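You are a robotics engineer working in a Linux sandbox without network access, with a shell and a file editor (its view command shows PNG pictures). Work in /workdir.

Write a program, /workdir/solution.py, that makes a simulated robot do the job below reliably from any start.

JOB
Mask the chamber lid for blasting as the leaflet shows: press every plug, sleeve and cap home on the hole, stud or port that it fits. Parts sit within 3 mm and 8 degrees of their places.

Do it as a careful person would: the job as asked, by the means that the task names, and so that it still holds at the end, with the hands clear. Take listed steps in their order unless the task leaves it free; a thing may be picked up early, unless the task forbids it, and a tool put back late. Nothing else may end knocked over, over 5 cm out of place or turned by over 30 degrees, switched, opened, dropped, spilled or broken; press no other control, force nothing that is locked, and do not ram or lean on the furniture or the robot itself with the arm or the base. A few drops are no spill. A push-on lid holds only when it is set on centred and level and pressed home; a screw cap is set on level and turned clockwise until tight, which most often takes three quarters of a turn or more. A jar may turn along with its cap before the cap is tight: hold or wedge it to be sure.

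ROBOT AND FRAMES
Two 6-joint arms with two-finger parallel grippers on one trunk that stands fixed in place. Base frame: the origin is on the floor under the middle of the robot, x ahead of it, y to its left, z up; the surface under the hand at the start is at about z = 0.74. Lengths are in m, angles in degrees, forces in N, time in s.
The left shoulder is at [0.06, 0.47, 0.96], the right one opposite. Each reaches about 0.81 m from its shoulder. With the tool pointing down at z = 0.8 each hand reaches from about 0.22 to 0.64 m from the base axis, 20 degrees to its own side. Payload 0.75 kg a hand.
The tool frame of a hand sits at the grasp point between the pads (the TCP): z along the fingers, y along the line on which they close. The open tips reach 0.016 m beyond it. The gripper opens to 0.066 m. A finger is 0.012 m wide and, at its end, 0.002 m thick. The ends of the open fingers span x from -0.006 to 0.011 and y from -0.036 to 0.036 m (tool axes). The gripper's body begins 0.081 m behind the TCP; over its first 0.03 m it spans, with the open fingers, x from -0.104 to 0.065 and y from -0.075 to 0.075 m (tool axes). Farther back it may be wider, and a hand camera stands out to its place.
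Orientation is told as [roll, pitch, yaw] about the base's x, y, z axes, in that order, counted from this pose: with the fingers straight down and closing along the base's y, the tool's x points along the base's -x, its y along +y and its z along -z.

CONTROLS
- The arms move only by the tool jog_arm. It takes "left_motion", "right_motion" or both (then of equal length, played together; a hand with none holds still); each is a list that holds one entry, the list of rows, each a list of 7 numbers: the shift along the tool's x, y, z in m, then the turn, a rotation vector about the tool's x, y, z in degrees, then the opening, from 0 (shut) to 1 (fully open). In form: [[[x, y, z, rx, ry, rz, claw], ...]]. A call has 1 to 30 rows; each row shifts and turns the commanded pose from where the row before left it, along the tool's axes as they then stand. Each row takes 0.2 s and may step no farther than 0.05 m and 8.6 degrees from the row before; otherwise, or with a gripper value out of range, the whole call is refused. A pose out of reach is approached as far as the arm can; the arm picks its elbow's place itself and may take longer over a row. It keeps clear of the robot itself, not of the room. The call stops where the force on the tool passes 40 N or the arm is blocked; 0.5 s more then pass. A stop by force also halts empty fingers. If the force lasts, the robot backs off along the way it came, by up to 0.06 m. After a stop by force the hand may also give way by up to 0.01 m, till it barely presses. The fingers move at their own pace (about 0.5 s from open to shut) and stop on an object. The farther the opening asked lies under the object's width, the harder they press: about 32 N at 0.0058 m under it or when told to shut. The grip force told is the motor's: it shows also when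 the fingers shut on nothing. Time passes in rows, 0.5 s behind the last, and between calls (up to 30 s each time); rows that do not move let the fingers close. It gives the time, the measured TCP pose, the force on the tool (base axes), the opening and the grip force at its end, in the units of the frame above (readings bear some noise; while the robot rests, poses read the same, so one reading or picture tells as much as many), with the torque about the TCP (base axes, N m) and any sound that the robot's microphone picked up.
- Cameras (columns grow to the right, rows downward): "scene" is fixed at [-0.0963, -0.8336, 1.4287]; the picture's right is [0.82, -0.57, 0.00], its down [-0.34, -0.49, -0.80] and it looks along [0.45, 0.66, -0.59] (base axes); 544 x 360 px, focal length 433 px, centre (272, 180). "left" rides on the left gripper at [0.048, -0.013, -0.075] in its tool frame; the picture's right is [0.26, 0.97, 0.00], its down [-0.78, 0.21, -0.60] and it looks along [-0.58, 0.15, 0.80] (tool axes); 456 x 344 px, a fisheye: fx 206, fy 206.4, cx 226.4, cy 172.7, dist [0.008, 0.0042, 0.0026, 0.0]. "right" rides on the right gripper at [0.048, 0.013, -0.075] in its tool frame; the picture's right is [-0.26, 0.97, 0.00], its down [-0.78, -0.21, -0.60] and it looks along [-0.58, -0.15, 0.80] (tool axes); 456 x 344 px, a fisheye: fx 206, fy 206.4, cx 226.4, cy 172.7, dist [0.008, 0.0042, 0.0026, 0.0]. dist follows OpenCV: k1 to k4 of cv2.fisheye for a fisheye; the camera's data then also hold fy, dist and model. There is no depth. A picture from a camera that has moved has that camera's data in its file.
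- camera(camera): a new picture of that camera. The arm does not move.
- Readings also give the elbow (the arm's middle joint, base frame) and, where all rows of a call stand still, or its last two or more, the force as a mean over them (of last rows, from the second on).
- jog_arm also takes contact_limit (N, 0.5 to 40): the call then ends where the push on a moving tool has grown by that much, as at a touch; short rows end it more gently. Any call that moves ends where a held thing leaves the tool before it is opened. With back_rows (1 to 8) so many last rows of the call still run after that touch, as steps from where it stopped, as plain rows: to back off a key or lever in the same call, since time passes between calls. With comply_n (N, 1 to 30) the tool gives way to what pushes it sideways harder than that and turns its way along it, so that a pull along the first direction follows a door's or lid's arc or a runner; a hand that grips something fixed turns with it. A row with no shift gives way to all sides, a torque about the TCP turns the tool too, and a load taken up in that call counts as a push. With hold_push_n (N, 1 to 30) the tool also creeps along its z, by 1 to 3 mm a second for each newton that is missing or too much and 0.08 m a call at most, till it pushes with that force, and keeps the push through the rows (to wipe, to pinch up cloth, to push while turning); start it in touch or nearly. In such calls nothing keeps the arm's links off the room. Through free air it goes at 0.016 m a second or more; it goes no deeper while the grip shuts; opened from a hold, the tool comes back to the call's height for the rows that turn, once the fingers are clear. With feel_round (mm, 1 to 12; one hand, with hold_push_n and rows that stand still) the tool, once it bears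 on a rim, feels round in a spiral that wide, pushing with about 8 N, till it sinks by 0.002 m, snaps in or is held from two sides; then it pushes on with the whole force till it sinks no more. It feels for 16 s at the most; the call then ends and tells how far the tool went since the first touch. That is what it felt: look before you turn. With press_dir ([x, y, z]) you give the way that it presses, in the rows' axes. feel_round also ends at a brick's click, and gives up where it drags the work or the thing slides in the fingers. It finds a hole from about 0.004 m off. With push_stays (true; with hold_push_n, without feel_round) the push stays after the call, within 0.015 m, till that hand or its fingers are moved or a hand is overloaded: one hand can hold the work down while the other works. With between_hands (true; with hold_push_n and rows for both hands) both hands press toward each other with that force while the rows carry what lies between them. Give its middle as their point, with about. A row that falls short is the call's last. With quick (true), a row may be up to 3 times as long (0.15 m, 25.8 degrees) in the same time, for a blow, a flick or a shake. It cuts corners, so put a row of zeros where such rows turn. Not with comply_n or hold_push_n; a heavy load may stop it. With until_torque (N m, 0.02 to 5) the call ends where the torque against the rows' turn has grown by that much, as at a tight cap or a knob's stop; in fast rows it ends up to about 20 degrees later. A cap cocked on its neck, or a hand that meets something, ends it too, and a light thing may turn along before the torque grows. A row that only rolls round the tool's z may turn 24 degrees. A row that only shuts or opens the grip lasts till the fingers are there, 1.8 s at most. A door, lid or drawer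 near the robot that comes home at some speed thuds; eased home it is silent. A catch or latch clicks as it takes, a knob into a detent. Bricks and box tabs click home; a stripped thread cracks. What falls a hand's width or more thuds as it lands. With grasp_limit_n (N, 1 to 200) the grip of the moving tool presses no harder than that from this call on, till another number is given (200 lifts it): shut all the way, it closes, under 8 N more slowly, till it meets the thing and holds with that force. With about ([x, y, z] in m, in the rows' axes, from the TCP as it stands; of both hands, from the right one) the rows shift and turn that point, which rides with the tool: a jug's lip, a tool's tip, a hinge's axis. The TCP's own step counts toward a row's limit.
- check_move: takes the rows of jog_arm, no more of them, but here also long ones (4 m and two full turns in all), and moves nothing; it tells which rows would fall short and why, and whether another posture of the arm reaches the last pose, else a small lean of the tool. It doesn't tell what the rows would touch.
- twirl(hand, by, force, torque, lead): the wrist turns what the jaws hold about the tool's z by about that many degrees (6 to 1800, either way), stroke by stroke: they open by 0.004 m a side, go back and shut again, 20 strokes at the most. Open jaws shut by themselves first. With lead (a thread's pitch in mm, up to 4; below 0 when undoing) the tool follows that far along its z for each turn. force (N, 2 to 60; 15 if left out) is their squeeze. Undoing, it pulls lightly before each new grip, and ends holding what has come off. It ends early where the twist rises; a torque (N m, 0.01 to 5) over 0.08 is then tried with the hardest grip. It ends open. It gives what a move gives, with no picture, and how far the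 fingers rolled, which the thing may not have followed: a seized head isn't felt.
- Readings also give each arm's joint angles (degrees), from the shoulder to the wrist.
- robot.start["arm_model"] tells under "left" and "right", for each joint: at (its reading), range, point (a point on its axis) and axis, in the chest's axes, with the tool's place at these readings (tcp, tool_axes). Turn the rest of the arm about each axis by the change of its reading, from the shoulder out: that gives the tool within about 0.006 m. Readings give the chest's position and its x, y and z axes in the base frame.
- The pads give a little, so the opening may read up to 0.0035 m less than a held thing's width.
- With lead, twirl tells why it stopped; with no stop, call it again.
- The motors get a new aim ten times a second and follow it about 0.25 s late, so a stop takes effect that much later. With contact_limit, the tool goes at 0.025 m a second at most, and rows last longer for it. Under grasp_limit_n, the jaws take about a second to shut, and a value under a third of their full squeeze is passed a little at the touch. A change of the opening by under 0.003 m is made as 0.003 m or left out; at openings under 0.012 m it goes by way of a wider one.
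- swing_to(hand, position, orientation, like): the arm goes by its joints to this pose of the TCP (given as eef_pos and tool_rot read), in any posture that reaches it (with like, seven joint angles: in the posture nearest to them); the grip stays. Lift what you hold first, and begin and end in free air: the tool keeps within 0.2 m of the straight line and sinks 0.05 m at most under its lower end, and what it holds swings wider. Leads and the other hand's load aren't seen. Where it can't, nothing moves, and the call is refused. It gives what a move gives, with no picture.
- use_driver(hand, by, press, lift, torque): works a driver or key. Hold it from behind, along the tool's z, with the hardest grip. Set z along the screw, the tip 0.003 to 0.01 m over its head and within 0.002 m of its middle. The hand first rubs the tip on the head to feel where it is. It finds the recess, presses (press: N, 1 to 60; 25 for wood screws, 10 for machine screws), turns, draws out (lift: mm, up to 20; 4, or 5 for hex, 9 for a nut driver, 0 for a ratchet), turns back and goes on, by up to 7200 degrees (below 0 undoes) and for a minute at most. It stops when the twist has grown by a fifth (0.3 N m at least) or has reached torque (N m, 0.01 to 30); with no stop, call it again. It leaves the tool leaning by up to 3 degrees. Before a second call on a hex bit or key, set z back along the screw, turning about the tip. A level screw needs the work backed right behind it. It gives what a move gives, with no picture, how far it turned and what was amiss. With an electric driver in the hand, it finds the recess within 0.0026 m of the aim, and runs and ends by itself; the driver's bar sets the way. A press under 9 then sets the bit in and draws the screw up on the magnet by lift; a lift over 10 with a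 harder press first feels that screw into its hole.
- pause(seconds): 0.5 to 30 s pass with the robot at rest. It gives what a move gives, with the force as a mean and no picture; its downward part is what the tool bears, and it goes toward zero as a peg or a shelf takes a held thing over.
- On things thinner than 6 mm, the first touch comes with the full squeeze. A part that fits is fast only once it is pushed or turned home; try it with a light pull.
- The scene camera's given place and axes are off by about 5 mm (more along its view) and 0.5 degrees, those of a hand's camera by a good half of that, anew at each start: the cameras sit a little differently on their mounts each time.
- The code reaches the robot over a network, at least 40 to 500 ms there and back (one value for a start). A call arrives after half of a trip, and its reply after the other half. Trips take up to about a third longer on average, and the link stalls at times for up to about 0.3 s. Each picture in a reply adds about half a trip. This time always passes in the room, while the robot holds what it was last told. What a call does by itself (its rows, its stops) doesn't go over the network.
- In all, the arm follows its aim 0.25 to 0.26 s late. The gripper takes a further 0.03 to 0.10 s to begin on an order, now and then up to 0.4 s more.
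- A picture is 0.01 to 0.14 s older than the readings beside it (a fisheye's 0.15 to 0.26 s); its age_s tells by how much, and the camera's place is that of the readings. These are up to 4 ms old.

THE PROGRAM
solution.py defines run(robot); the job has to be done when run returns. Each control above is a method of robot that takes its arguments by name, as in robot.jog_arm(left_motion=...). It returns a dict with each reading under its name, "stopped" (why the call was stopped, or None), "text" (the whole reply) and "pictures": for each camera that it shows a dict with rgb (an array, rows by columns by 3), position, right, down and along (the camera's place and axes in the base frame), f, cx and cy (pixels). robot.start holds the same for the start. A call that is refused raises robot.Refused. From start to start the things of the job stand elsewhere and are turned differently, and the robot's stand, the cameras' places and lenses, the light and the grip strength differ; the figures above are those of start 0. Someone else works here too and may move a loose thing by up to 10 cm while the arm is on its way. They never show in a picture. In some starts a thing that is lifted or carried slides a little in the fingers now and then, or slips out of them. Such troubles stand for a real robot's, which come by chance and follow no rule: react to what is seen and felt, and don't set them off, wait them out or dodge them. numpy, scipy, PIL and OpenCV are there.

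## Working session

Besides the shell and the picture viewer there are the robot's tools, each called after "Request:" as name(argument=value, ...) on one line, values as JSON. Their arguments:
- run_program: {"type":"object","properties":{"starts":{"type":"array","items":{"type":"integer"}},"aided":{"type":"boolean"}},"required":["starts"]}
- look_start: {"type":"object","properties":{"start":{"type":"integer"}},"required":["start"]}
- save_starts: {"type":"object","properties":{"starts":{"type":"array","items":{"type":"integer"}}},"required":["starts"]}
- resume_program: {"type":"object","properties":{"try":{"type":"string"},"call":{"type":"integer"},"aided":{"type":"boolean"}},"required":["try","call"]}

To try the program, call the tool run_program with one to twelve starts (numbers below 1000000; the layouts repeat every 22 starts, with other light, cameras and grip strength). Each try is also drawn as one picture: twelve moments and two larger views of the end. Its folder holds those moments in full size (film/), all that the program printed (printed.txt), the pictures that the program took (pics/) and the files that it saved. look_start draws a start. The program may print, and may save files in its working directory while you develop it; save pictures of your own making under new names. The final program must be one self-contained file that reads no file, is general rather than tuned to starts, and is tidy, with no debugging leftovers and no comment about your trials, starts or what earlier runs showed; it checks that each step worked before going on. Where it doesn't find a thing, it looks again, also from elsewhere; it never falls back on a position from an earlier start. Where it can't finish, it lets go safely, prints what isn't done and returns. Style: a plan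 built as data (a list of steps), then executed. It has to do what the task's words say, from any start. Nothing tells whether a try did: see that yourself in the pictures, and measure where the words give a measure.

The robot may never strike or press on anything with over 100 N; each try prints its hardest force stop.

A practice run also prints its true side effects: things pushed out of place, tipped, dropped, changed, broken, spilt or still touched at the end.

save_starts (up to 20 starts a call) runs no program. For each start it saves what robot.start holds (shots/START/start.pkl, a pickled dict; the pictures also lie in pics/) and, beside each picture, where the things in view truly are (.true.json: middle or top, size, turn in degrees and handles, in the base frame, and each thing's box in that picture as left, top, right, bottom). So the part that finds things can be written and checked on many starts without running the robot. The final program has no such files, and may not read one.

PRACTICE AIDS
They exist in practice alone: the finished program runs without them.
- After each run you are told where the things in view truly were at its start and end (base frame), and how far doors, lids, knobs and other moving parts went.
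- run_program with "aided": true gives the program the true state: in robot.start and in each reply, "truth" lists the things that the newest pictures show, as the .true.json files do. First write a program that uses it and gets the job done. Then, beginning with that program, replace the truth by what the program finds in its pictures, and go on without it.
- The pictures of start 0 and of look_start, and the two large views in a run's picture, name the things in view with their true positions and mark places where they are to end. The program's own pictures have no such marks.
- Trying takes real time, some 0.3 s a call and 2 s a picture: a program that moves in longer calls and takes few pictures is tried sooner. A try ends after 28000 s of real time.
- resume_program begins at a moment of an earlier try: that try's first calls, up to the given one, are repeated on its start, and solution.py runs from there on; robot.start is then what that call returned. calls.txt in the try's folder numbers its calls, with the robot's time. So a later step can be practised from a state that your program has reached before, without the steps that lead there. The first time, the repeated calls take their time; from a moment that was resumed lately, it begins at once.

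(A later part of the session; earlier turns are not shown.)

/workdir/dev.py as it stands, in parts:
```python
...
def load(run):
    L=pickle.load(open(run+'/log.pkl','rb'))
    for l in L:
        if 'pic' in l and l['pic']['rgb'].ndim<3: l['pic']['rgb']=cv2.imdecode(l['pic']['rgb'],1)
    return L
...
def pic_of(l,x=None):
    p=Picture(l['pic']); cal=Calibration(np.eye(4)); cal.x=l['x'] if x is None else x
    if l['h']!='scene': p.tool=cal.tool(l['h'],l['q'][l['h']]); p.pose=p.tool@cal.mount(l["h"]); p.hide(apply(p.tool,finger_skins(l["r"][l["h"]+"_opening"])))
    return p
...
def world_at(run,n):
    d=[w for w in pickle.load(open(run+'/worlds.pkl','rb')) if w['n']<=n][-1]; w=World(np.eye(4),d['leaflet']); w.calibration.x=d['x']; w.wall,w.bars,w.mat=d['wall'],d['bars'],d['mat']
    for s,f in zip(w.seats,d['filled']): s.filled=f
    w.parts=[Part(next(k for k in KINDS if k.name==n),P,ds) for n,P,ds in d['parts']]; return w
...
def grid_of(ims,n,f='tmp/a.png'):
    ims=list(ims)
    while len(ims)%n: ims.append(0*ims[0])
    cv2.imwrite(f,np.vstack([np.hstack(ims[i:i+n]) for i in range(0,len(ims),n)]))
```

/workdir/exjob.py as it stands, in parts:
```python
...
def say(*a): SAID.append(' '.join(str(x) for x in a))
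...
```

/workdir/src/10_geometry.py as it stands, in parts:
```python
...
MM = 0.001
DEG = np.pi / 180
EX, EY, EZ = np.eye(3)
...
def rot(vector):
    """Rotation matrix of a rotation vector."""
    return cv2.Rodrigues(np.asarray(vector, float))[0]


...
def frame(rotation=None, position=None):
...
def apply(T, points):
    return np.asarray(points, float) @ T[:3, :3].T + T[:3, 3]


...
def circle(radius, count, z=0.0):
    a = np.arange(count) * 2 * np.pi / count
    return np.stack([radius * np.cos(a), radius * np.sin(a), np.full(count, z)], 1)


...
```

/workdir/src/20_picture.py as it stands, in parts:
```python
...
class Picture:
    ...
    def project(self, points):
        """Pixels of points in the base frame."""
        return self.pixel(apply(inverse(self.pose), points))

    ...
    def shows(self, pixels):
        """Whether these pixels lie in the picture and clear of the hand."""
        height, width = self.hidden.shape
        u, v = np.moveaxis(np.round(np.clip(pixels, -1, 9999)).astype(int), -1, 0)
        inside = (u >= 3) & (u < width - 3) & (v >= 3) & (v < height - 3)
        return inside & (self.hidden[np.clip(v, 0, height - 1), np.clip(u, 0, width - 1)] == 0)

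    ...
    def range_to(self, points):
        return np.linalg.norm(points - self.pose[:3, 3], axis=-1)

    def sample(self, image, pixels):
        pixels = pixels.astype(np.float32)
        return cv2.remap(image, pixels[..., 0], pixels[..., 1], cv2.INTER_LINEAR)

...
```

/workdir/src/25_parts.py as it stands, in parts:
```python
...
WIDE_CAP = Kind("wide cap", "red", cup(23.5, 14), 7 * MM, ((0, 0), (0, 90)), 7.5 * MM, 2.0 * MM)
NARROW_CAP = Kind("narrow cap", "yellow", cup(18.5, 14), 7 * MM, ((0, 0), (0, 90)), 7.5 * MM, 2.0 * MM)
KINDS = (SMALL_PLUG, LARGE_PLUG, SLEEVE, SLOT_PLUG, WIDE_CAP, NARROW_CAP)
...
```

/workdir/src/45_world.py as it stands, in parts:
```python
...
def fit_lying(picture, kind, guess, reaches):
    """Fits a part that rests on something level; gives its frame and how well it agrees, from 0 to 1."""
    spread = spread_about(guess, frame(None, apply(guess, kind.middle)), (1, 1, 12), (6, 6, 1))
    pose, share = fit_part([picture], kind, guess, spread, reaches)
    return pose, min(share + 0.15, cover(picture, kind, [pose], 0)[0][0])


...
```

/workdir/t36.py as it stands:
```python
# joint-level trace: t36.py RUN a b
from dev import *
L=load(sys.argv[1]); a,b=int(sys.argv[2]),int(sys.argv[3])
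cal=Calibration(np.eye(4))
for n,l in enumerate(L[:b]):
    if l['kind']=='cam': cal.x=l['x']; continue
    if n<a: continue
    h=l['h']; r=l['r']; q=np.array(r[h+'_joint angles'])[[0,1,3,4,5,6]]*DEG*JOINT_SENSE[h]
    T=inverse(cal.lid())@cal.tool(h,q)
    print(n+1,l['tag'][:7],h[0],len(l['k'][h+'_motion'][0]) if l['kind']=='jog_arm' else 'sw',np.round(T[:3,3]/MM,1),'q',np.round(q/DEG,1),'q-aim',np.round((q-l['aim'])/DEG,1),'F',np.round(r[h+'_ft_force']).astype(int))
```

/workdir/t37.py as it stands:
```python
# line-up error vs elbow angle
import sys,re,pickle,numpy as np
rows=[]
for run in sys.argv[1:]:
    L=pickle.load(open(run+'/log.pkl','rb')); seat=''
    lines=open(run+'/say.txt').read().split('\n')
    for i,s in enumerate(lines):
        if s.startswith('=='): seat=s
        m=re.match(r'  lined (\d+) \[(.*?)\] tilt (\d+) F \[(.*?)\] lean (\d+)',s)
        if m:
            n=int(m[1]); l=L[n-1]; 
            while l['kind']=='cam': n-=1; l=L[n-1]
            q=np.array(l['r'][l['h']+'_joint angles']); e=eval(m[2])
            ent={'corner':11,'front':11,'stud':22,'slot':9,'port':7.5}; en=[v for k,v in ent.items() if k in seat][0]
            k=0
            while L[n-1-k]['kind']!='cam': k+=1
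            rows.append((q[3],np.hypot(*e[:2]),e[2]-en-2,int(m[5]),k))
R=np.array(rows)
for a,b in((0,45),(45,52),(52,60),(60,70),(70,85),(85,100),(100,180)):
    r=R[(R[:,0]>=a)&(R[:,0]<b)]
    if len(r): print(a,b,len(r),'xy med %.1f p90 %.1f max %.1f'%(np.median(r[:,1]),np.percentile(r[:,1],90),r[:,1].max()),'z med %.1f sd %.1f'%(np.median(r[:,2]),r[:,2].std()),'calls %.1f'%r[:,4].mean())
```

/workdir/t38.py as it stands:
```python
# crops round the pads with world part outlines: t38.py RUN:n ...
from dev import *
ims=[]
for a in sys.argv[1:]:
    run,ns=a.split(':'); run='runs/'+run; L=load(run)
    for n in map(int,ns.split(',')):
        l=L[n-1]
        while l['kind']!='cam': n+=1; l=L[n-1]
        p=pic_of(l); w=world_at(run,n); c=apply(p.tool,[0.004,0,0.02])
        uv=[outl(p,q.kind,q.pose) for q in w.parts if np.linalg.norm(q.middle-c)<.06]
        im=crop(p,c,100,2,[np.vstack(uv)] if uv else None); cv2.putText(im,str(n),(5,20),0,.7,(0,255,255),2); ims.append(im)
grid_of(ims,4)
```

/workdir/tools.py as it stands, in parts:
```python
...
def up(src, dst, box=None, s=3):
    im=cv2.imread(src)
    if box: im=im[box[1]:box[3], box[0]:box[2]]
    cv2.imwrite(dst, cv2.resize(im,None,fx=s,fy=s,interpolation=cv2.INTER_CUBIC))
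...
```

View /workdir/tmp/a.png

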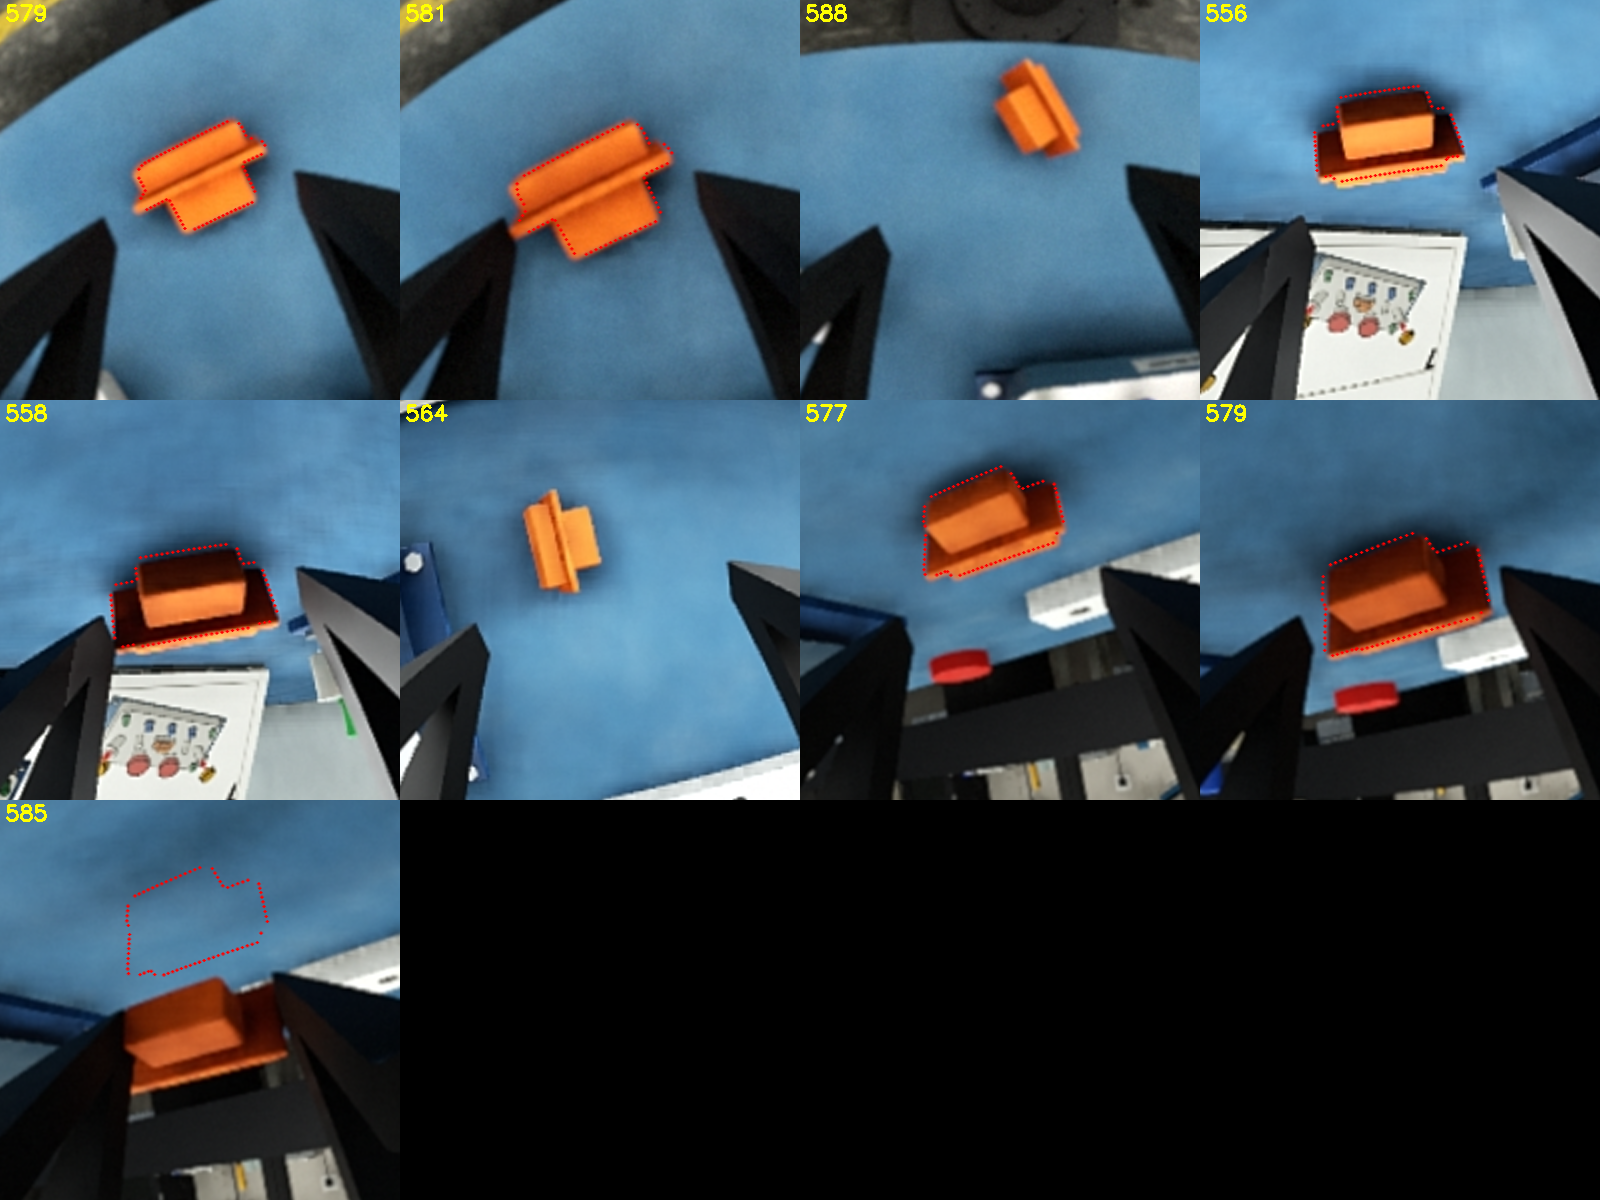

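```bash
cd /workdir
grep -h "TROUBLE" runs/02[67]_*/say.txt | sed -E 's/.*TROUBLE [0-9]+ //' | sort | uniq -c | sort -rn; grep -H "not as it was seen" runs/027_*/say.txt | sed -E 's/runs.(.*).say.txt:.*TROUBLE ([0-9]+) /\1:\2 /' | tr '\n' ';'
```

```text
      6 take a sleeve is not as it was seen
      5 take the jaws missed a slot plug
      5 insert the slot plug does not go in at the slot
      3 take a wide cap is not as it was seen
      3 take a small plug is not as it was seen
      3 line_up the hand did not get there
      2 line_up the hand did not get down to the slot
      2 fetch a wide cap is not as it was seen
      1 thumb the hand did not get there
      1 take a large plug is not as it was seen
      1 rake a wide cap did not budge
      1 measure_load a small plug does not show well in the hand
      1 line_up the small plug sits awkwardly in the hand
      1 line_up the hand did not get down to the left upright port
027_start133:367 take a sleeve is not as it was seen;027_start134:196 take a small plug is not as it was seen;027_start136:329 take a large plug is not as it was seen;027_start142:197 take a small plug is not as it was seen;027_start142:544 take a sleeve is not as it was seen;027_start142:917 fetch a wide cap is not as it was seen;027_start142:998 take a wide cap is not as it was seen;027_start142:1005 take a wide cap is not as it was seen;027_start143:90 take a sleeve is not as it was seen;027_start143:99 take a sleeve is not as it was seen;027_start143:555 take a sleeve is not as it was seen;027_start143:587 take a sleeve is not as it was seen;027_start150:284 take a small plug is not as it was seen;027_start150:938 fetch a wide cap is not as it was seen;
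```

```bash
cd /workdir && python t38.py 027_start133:367 027_start134:196 027_start136:329 027_start142:197,544,998,1005 027_start143:90,99,555,587 027_start150:284; cd tmp; python -c "
import cv2; a=cv2.imread('a.png'); cv2.imwrite('a.png',cv2.resize(a,None,fx=.75,fy=.75,interpolation=cv2.INTER_AREA))"; cd ..; for a in 133:367 134:196 136:329 142:197 142:544 143:90 143:99 143:555 143:587 150:284; do grep -B2 "TROUBLE ${a#*:} " runs/027_start${a%:*}/say.txt | head -2 | cut -c1-80 | tr '\n' '|'; echo; done
```

```text
  bore 365 0.34| route 365 [-175.1, 437.5] 7.8 ['l b-90 l0 w24>bench', 'l b-50 l39 w24>seat'] 2s|
 route 192 [128.0, 135.8] 7.6 ['l b-60 l35 w22>seat'] 2s|  refit 194 0.77 [-0.0, -0.2, -1.0] 2|
 route 324 [-82.3, 82.5] 10.7 ['l b0 l20 w39>bench', 'l b-55 l40 w26>seat'] 2s|  refit 327 0.62 [-1.0, 1.3, -1.4] 2|
== front left corner hole 194 t 482.8| route 194 [13.6, 206.5] 4.8 ['l b-60 l35 w22>seat'] 1s|
 route 539 [-47.7, 152.3] 13.0 ['l b0 l0 w36>bench', 'r b-60 l29 w24>seat'] 3s|  refit 542 0.94 [-3.2, 3.1, 0.7] 0|
  rough 4.7 left lean 39 slope 0 open 36|  refit 88 0.67 [-1.4, -0.2, 4.1] 1|
  rough 4.3 left lean 39 slope 0 open 36|  refit 97 0.56 [-1.0, 0.4, 3.7] 0|
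  rough 3.3 left lean 6 slope 0 open 24|  refit 553 0.65 [-0.1, -0.9, 3.4] 1|
  rough 2.3 left lean 11 slope 0 open 24|  refit 585 0.61 [-0.8, -0.2, 2.6] 0|
   now [1, 3, 2, 1, 2, 2]| route 280 [-168.2, 99.6] 5.1 ['r b-60 l35 w22>seat'] 1s|
```

View /workdir/tmp/a.png

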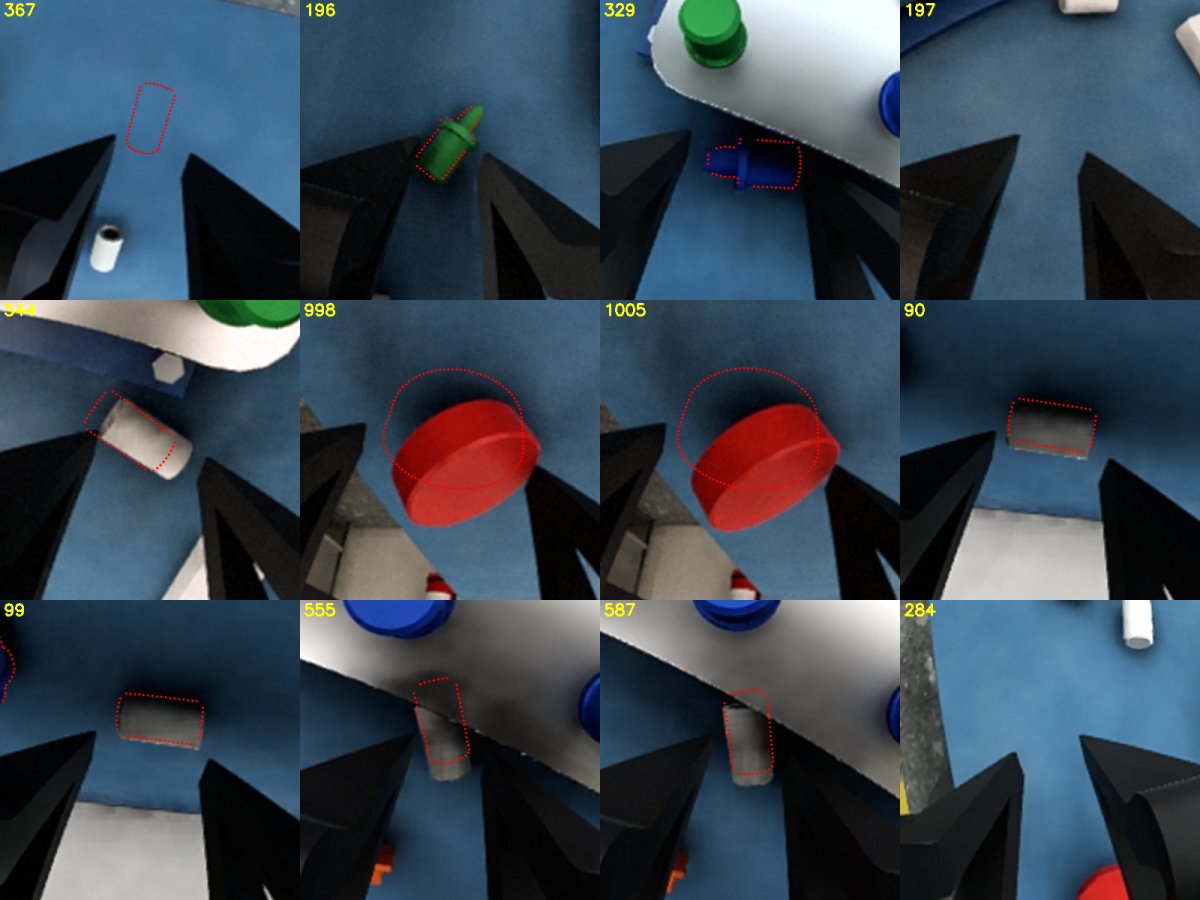

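```bash
cd /workdir && python t36.py runs/027_start142 993 999 | cut -c1-150;  python t36.py runs/027_start142 539 545 | cut -c1-150; python - <<'E'
from dev import *
L=load('runs/027_start142')
for n in (996,998,542,544): print(n,L[n-1]['pic'].get('age_s'),L[n-1]['h'],np.round(L[n-1]['q'][L[n-1]['h']]/DEG,1))
print(L[996]['r']['text'][:900])
E
python t38.py 027_start142:996,998,542,544
```

```text
994 take l 30 [-178.7   51.6   24.2] q [-52.2  40.2  82.7 -27.4  52.   41.6] q-aim [ -2.4  -2.9   4.6   3.9  -2.3 -45.7] F [-3  3  1]
995 take l 12 [-174.3   49.8   12.8] q [-50.5  43.2  80.3 -32.   54.1  88.2] q-aim [-0.7  0.1  2.2 -0.7 -0.2  0.9] F [-3  4  2]
997 take l 9 [-172.7   46.1   -5.7] q [-50.9  44.8  81.4 -33.1  49.4  86.2] q-aim [-0.  -0.4  1.5 -0.7 -0.5  0.9] F [0 2 6]
999 recover l 9 [-173.9   51.9   28.2] q [-50.5  40.3  82.6 -31.9  52.8  84.5] q-aim [-0.7  1.2  1.8 -0.9 -0.4  1.2] F [ 3 -4 -2]
540 take l 30 [-53.  157.7  10.2] q [ -41.2   46.5   70.5   -2.7   65.7 -134.1] q-aim [-0.7  0.1  1.6 -0.6 -0.3  0.7] F [-2  0  1]
541 take l 1 [-53.  157.7  10.2] q [ -41.2   46.5   70.5   -2.7   65.7 -134.1] q-aim [-0.7  0.1  1.6 -0.6 -0.3  0.7] F [-1  0  1]
543 take l 9 [-56.5 161.3 -15. ] q [ -41.2   48.3   72.4   -2.6   62.2 -134.5] q-aim [-0.7  0.4  1.5 -0.5 -0.1  0.6] F [-2  2  1]
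545 recover l 9 [-59.5 163.6  17. ] q [ -41.2   44.8   72.4   -2.7   66.5 -134.4] q-aim [-0.5  1.6  2.2 -0.7 -0.4  0.6] F [ 0  0 -1]
996 0.207 left [-50.5  43.2  80.3 -32.   54.1  88.2]
998 0.206 left [-50.9  44.8  81.4 -33.1  49.4  86.2]
542 0.224 left [ -41.2   46.5   70.5   -2.7   65.7 -134.1]
544 0.203 left [ -41.2   48.3   72.4   -2.6   62.2 -134.5]
clock: 2288.9
left_eef_pos: [0.3276, 0.0096, 0.775]
left_tool_rot: [-2.3, -26.1, -115.6]
left_ft_force: [0.0, 2.5, 6.0]
left_moment: [-0.11, -0.22, 0.04]
left_opening: 0.0571
left_grasp_force: 0.9
left_joint angles: [50.9, 44.8, 0.0, 81.4, 33.1, 49.4, -86.2]
left_elbow: [0.2201, 0.2731, 1.1309]
right_eef_pos: [0.3138, -0.4697, 1.0622]
right_tool_rot: [0.2, -0.2, 0.3]
right_ft_force: [-0.9, 0.1, -1.4]
right_moment: [0.0, 0.05, -0.04]
right_opening: 0.066
right_grasp_force: 0.1
right_joint angles: [-0.1, -20.1, 0.0, 110.1, 0.2, 89.8, -0.4]
right_elbow: [0.013, -0.4699, 1.2621]
left joints allow a turn about the tool's z of: [90.0, -260.0]
chest position: [0.0, 0.0002, 0.9601]
chest axes: [[1.0, 0.0, 0.0], [0.0, 1.0, 0.0], [0.0, 0.0, 1.0]]
```

View /workdir/tmp/a.png

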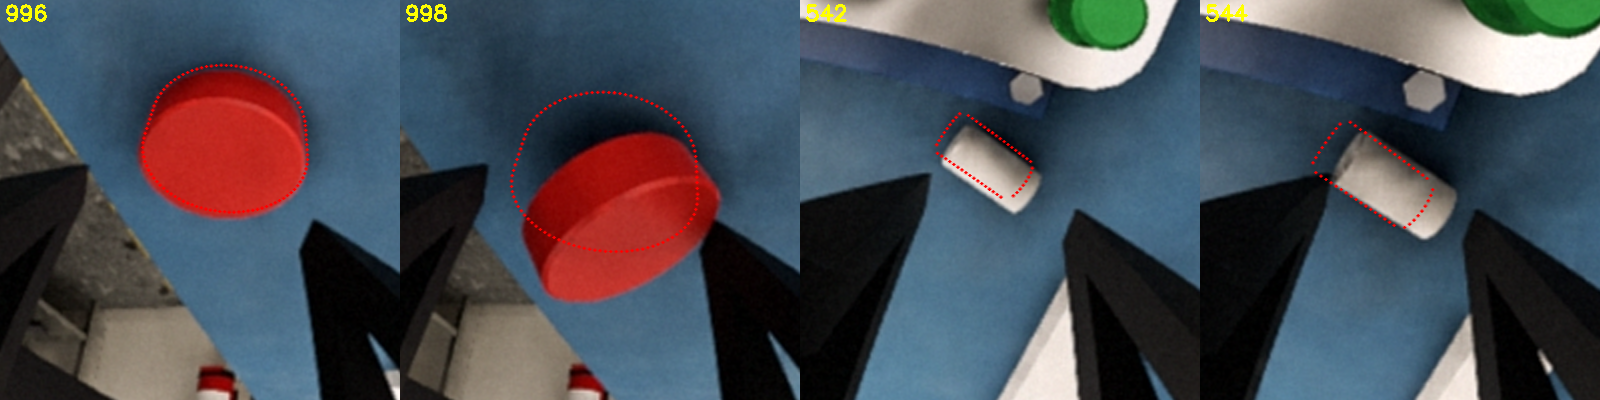

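```bash
cd /workdir && grep -h -B5 -A1 "line_up the hand did not get there" runs/02[67]_*/say.txt | cut -c1-110; python - <<'E'
import re,glob,numpy as np,collections
D=collections.defaultdict(list);P=collections.defaultdict(list);T=collections.defaultdict(list)
for f in glob.glob('runs/02[67]_*/say.txt'):
    for s in open(f):
        if s.startswith('=='): k=[w for w in('corner','front','stud','slot','upright','slanted') if w in s][0]
        m=re.match(r'  enter \d+ True \[(.*?)\]',s)
        if m: e=eval(m[1]); D[k].append(round(float(np.hypot(*e[:2])),1))
        m=re.match(r'  press \d+ NO SNAP \[(.*?)\]',s)
        if m: P[k].append(eval(m[1])[2])
        m=re.match(r'  press \d+ SNAP top \[(.*?)\] F \[(.*?)\]',s)
        if m: T[k].append((eval(m[1])[2],eval(m[2])[2],np.hypot(*eval(m[1])[:2])))
for k in D: print(k,len(D[k]),'lateral top5',sorted(D[k])[-5:],'| unsnapped h',np.percentile(P[k],[0,50,90,100]).round(1),'| thumb h',np.percentile([t[0] for t in T[k]],[0,50,100]).round(1),'F',np.percentile([t[1] for t in T[k]],[0,50,100]),'lat',np.percentile([t[2] for t in T[k]],[50,100]).round(1))
E
```

```text
  refit 235 0.79 [0.7, 1.4, 0.6] 0
  refit 237 0.8 [0.1, 0.1, -0.0] 0
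  took 241 14.4
  held 242 0.85 tip [0.7, 0.5, 1.3] turn [-1.0, 5.6, -1.0]
   STOPPED 243 line_up stopped in row 26 (left hand): the held thing left the tool; the commanded pose is now 
  !! TROUBLE 244 line_up the hand did not get there
  recover 244
--
  refit 658 0.84 [-0.1, -0.0, 0.8] 0
  took 663 35.7
  held 664 0.99 tip [0.5, 0.1, -0.1] turn [-0.3, -0.2, 0.1]
  held 666 0.98 tip [0.5, 0.1, -0.2] turn [-0.3, -0.6, 0.1]
   STOPPED 667 line_up stopped in row 7 (left hand): the held thing left the tool; the commanded pose is now t
  !! TROUBLE 668 line_up the hand did not get there
  recover 668
--
  refit 116 0.89 [0.2, -1.4, -0.4] 0
  refit 118 0.83 [0.1, 0.0, 0.1] 0
  took 122 10.6
  held 123 1.00 tip [0.5, 0.1, -1.2] turn [-0.0, -0.0, 0.1]
   STOPPED 125 line_up stopped in row 5 (right hand): the held thing left the tool; the commanded pose is now 
  !! TROUBLE 126 line_up the hand did not get there
  recover 126
corner 48 lateral top5 [1.9, 2.1, 2.2, 2.5, 2.9] | unsnapped h [1.6 4.2 4.8 5.4] | thumb h [-0.1  1.1  2.2] F [ 8. 18. 25.] lat [2.2 4.4]
front 30 lateral top5 [1.4, 1.6, 2.0, 2.6, 2.6] | unsnapped h [2.6 4.3 4.9 5.5] | thumb h [-0.5  1.2  2.8] F [13. 20. 24.] lat [1.8 5.7]
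stud 18 lateral top5 [2.4, 3.1, 3.1, 3.3, 4.1] | unsnapped h [ 0.5  1.  13.7 14.1] | thumb h [0.1 0.9 1.6] F [13. 21. 25.] lat [1.1 1.7]
slot 9 lateral top5 [0.5, 0.7, 0.8, 1.3, 1.3] | unsnapped h [4.1 4.7 6.  7.2] | thumb h [0.3 1.3 1.9] F [18. 21. 28.] lat [1.9 8.2]
upright 19 lateral top5 [0.7, 0.8, 0.8, 4.2, 4.9] | unsnapped h [1.1 1.1 4.6 6.8] | thumb h [1.1 1.2 1.4] F [20.  21.5 23. ] lat [1.2 1.5]
slanted 14 lateral top5 [0.7, 0.7, 0.7, 0.7, 1.1] | unsnapped h [0.8 1.1 1.3 1.4] | thumb h [0.  0.7 1.6] F [17. 20. 22.] lat [1.1 2.1]
```

```bash
cd /workdir && cat > t39.py <<'E'
from dev import *
def face(p,kind,pose):
    s=np.linspace(-1.1,1.1,66)*kind.half[0]; X,Y=np.meshgrid(s,s); eye=p.pose[:3,3]-pose[:3,3]
    T=frame(rot(np.arctan2(eye[1],eye[0])*EZ),apply(pose,kind.middle)+7*MM*EZ)
    return p.sample(p.sharp,p.project(apply(T,np.stack([X,Y,0*X],-1))))
D=[]
for run in sorted(glob.glob('runs/027_*')):
    L=load(run); got=0
    for n,l in enumerate(L):
        if l['kind']!='cam' or l['tag'] not in('take','fetch','review','rake'): continue
        w=world_at(run,n+1); p=None
        for q in w.parts:
            if q.kind in(WIDE_CAP,NARROW_CAP) and q.usual:
                p=p or pic_of(l)
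                if p.range_to(q.middle)<.2 and p.shows(p.project(apply(q.pose,q.kind.points))).mean()>.8:
                    pose,quality=fit_lying(p,q.kind,q.pose,(7,5,3,2,2))
                    if quality>.6: D.append((run[-3:],n+1,q.kind.name,pose,l))
pickle.dump(D,open('tmp/caps.pkl','wb')); print(len(D))
ims=[]
for r,n,k,pose,l in D:
    im=np.ascontiguousarray(cv2.resize(face(pic_of(l),next(a for a in KINDS if a.name==k),pose),(100,100))[...,::-1].clip(0,255).astype(np.uint8)); cv2.putText(im,'%s:%d'%(r,n),(0,10),0,.35,(255,255,255)); ims.append(im)
grid_of(ims,16)
E
python t39.py
```

```text
173
```

View /workdir/tmp/a.png

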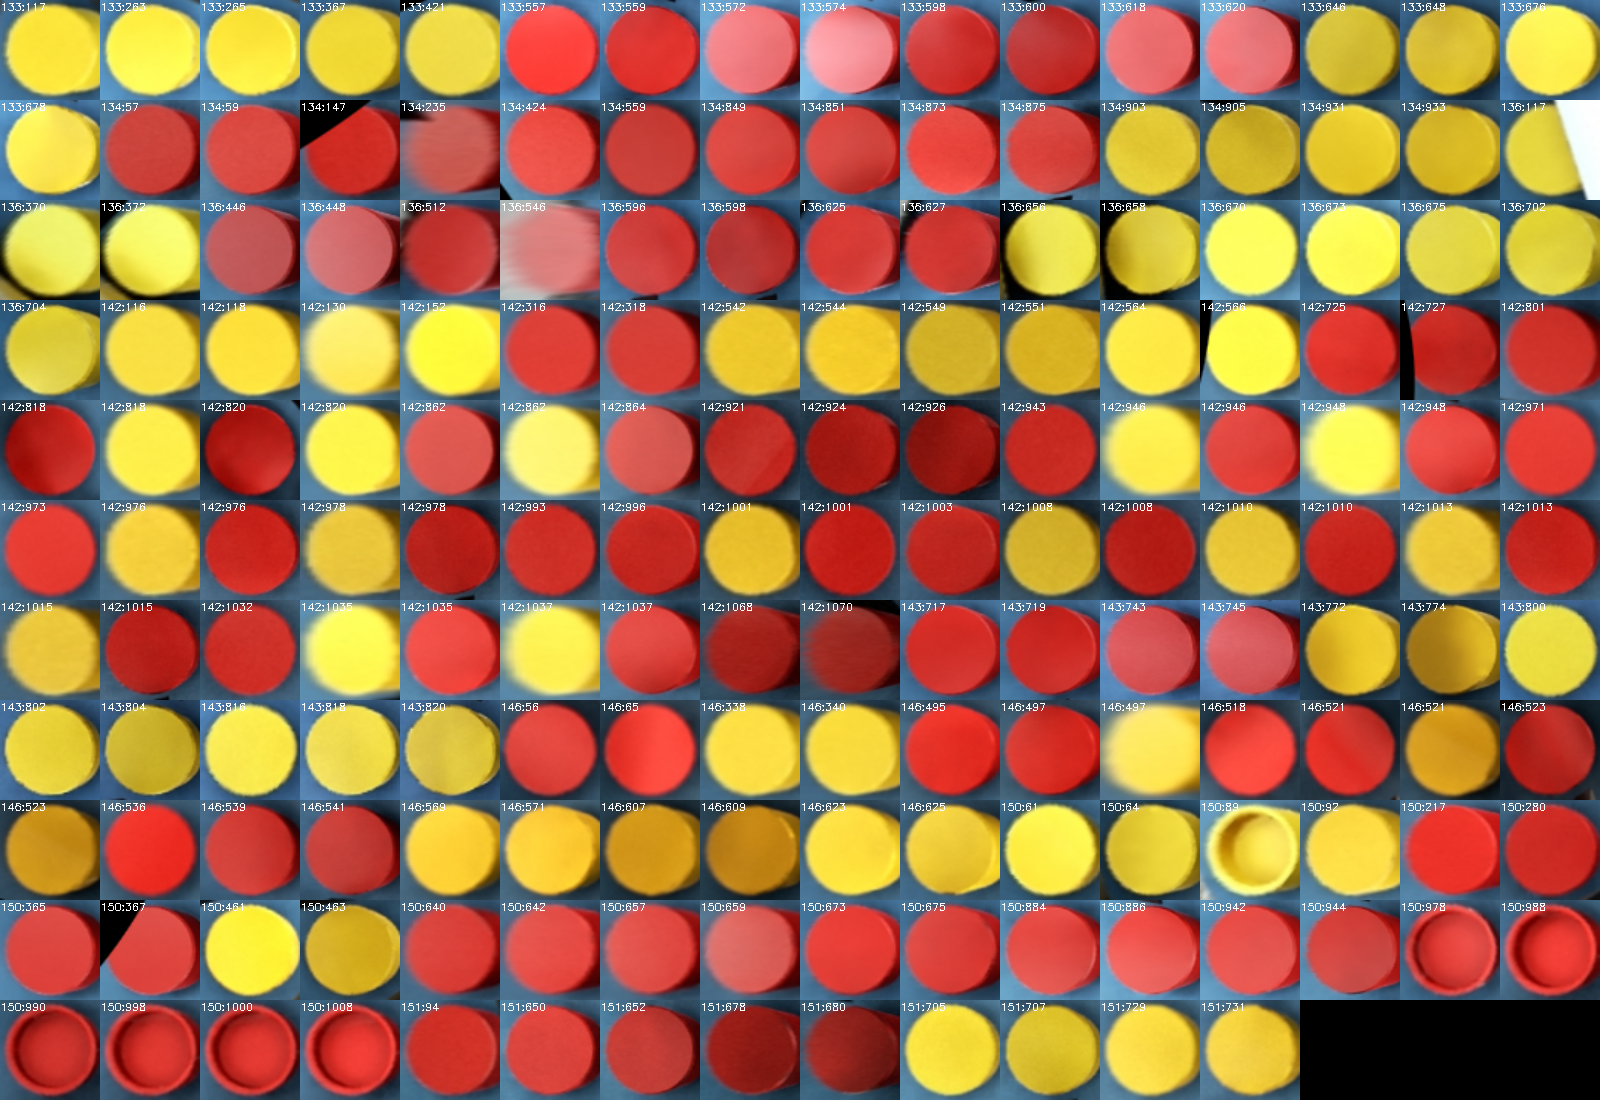

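```bash
cd /workdir && cat > t40.py <<'E'
from dev import *
def lip_shadow(picture, kind, middle):
    """How much darker it is inside the lip of a cap that lies flat than on it: near 0 if its closed side is up."""
    top = middle + kind.half[2] * EZ
    spokes = circle(kind.half[0], 24)
    spokes = spokes[spokes @ (picture.pose[:3, 3] - top) < 0]
    pixels = picture.project(top + spokes[:, None] * np.linspace(0.2, 0.96, 30)[:, None])
    light = picture.sample(picture.smooth, pixels).sum(2)[picture.shows(pixels).all(1)]
    return float(np.median((1 - light / (np.maximum.accumulate(light[:, ::-1], 1)[:, ::-1] + 1))[:, 14:].max(1))) if len(light) > 4 else None
R=[]
for r,n,k,pose,l in pickle.load(open('tmp/caps.pkl','rb')):
    k=next(a for a in KINDS if a.name==k); v=lip_shadow(pic_of(l),k,apply(pose,k.middle))
    if v is not None: R.append((round(v,2),r,n))
print(sorted(R)[-16:])
E
python t40.py; sed -n '1,/== rear left/p' runs/027_start150/say.txt | cut -c1-110 | grep -v "refit" | head -50
```

```text
[(0.09, '150', 944), (0.1, '142', 801), (0.1, '142', 996), (0.1, '142', 1003), (0.1, '150', 217), (0.11, '134', 873), (0.12, '134', 875), (0.13, '151', 680), (0.19, '151', 678), (0.44, '150', 89), (0.52, '150', 978), (0.6, '150', 990), (0.6, '150', 1000), (0.62, '150', 998), (0.62, '150', 1008), (0.67, '150', 988)]
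survey 59 [4, 3, 2, 1, 2, 2] 2 1 2170
  gather 59
  rough 2.2 left lean 27 slope -6 open 25
  rough 0.7 left lean 21 slope 0 open 25
  rough 0.8 right lean 0 slope 0 open 57
  rough inf None False
  awkward ('yellow', [138.5, 2.8])
 fetch 59 yellow [138.5, 2.8]
  rough inf None False
  best_rake 3.6 right [-8.5, -40.5, -1.0]
  rake 61
   drag 67 ([1.4, 1.2, 4.6], array([-6.8, -5.8,  3.2])) > [-1.5, -2.5, -7.5] [ 9.1  5.6 -2.5]
  review 68
   now [4, 3, 2, 1, 2, 2]
  rough 2.2 left lean 27 slope -6 open 25
  rough 0.7 left lean 21 slope 0 open 25
  rough 0.8 right lean 0 slope 0 open 57
  rough 3.5 right lean 27 slope -18 open 46
  awkward ('yellow', [128.1, -16.2])
 fetch 70 yellow [128.1, -16.2]
  rough 3.0 right lean 29 slope -18 open 24
  took 80 9.8
  put_aside 80
  put_down 80
  review 87
   now [4, 3, 2, 1, 2, 2]
  rough 2.2 left lean 27 slope -6 open 25
  rough 0.7 left lean 21 slope 0 open 25
  rough 0.8 right lean 0 slope 0 open 57
  awkward None
== rear left corner hole 89 t 306.5
```

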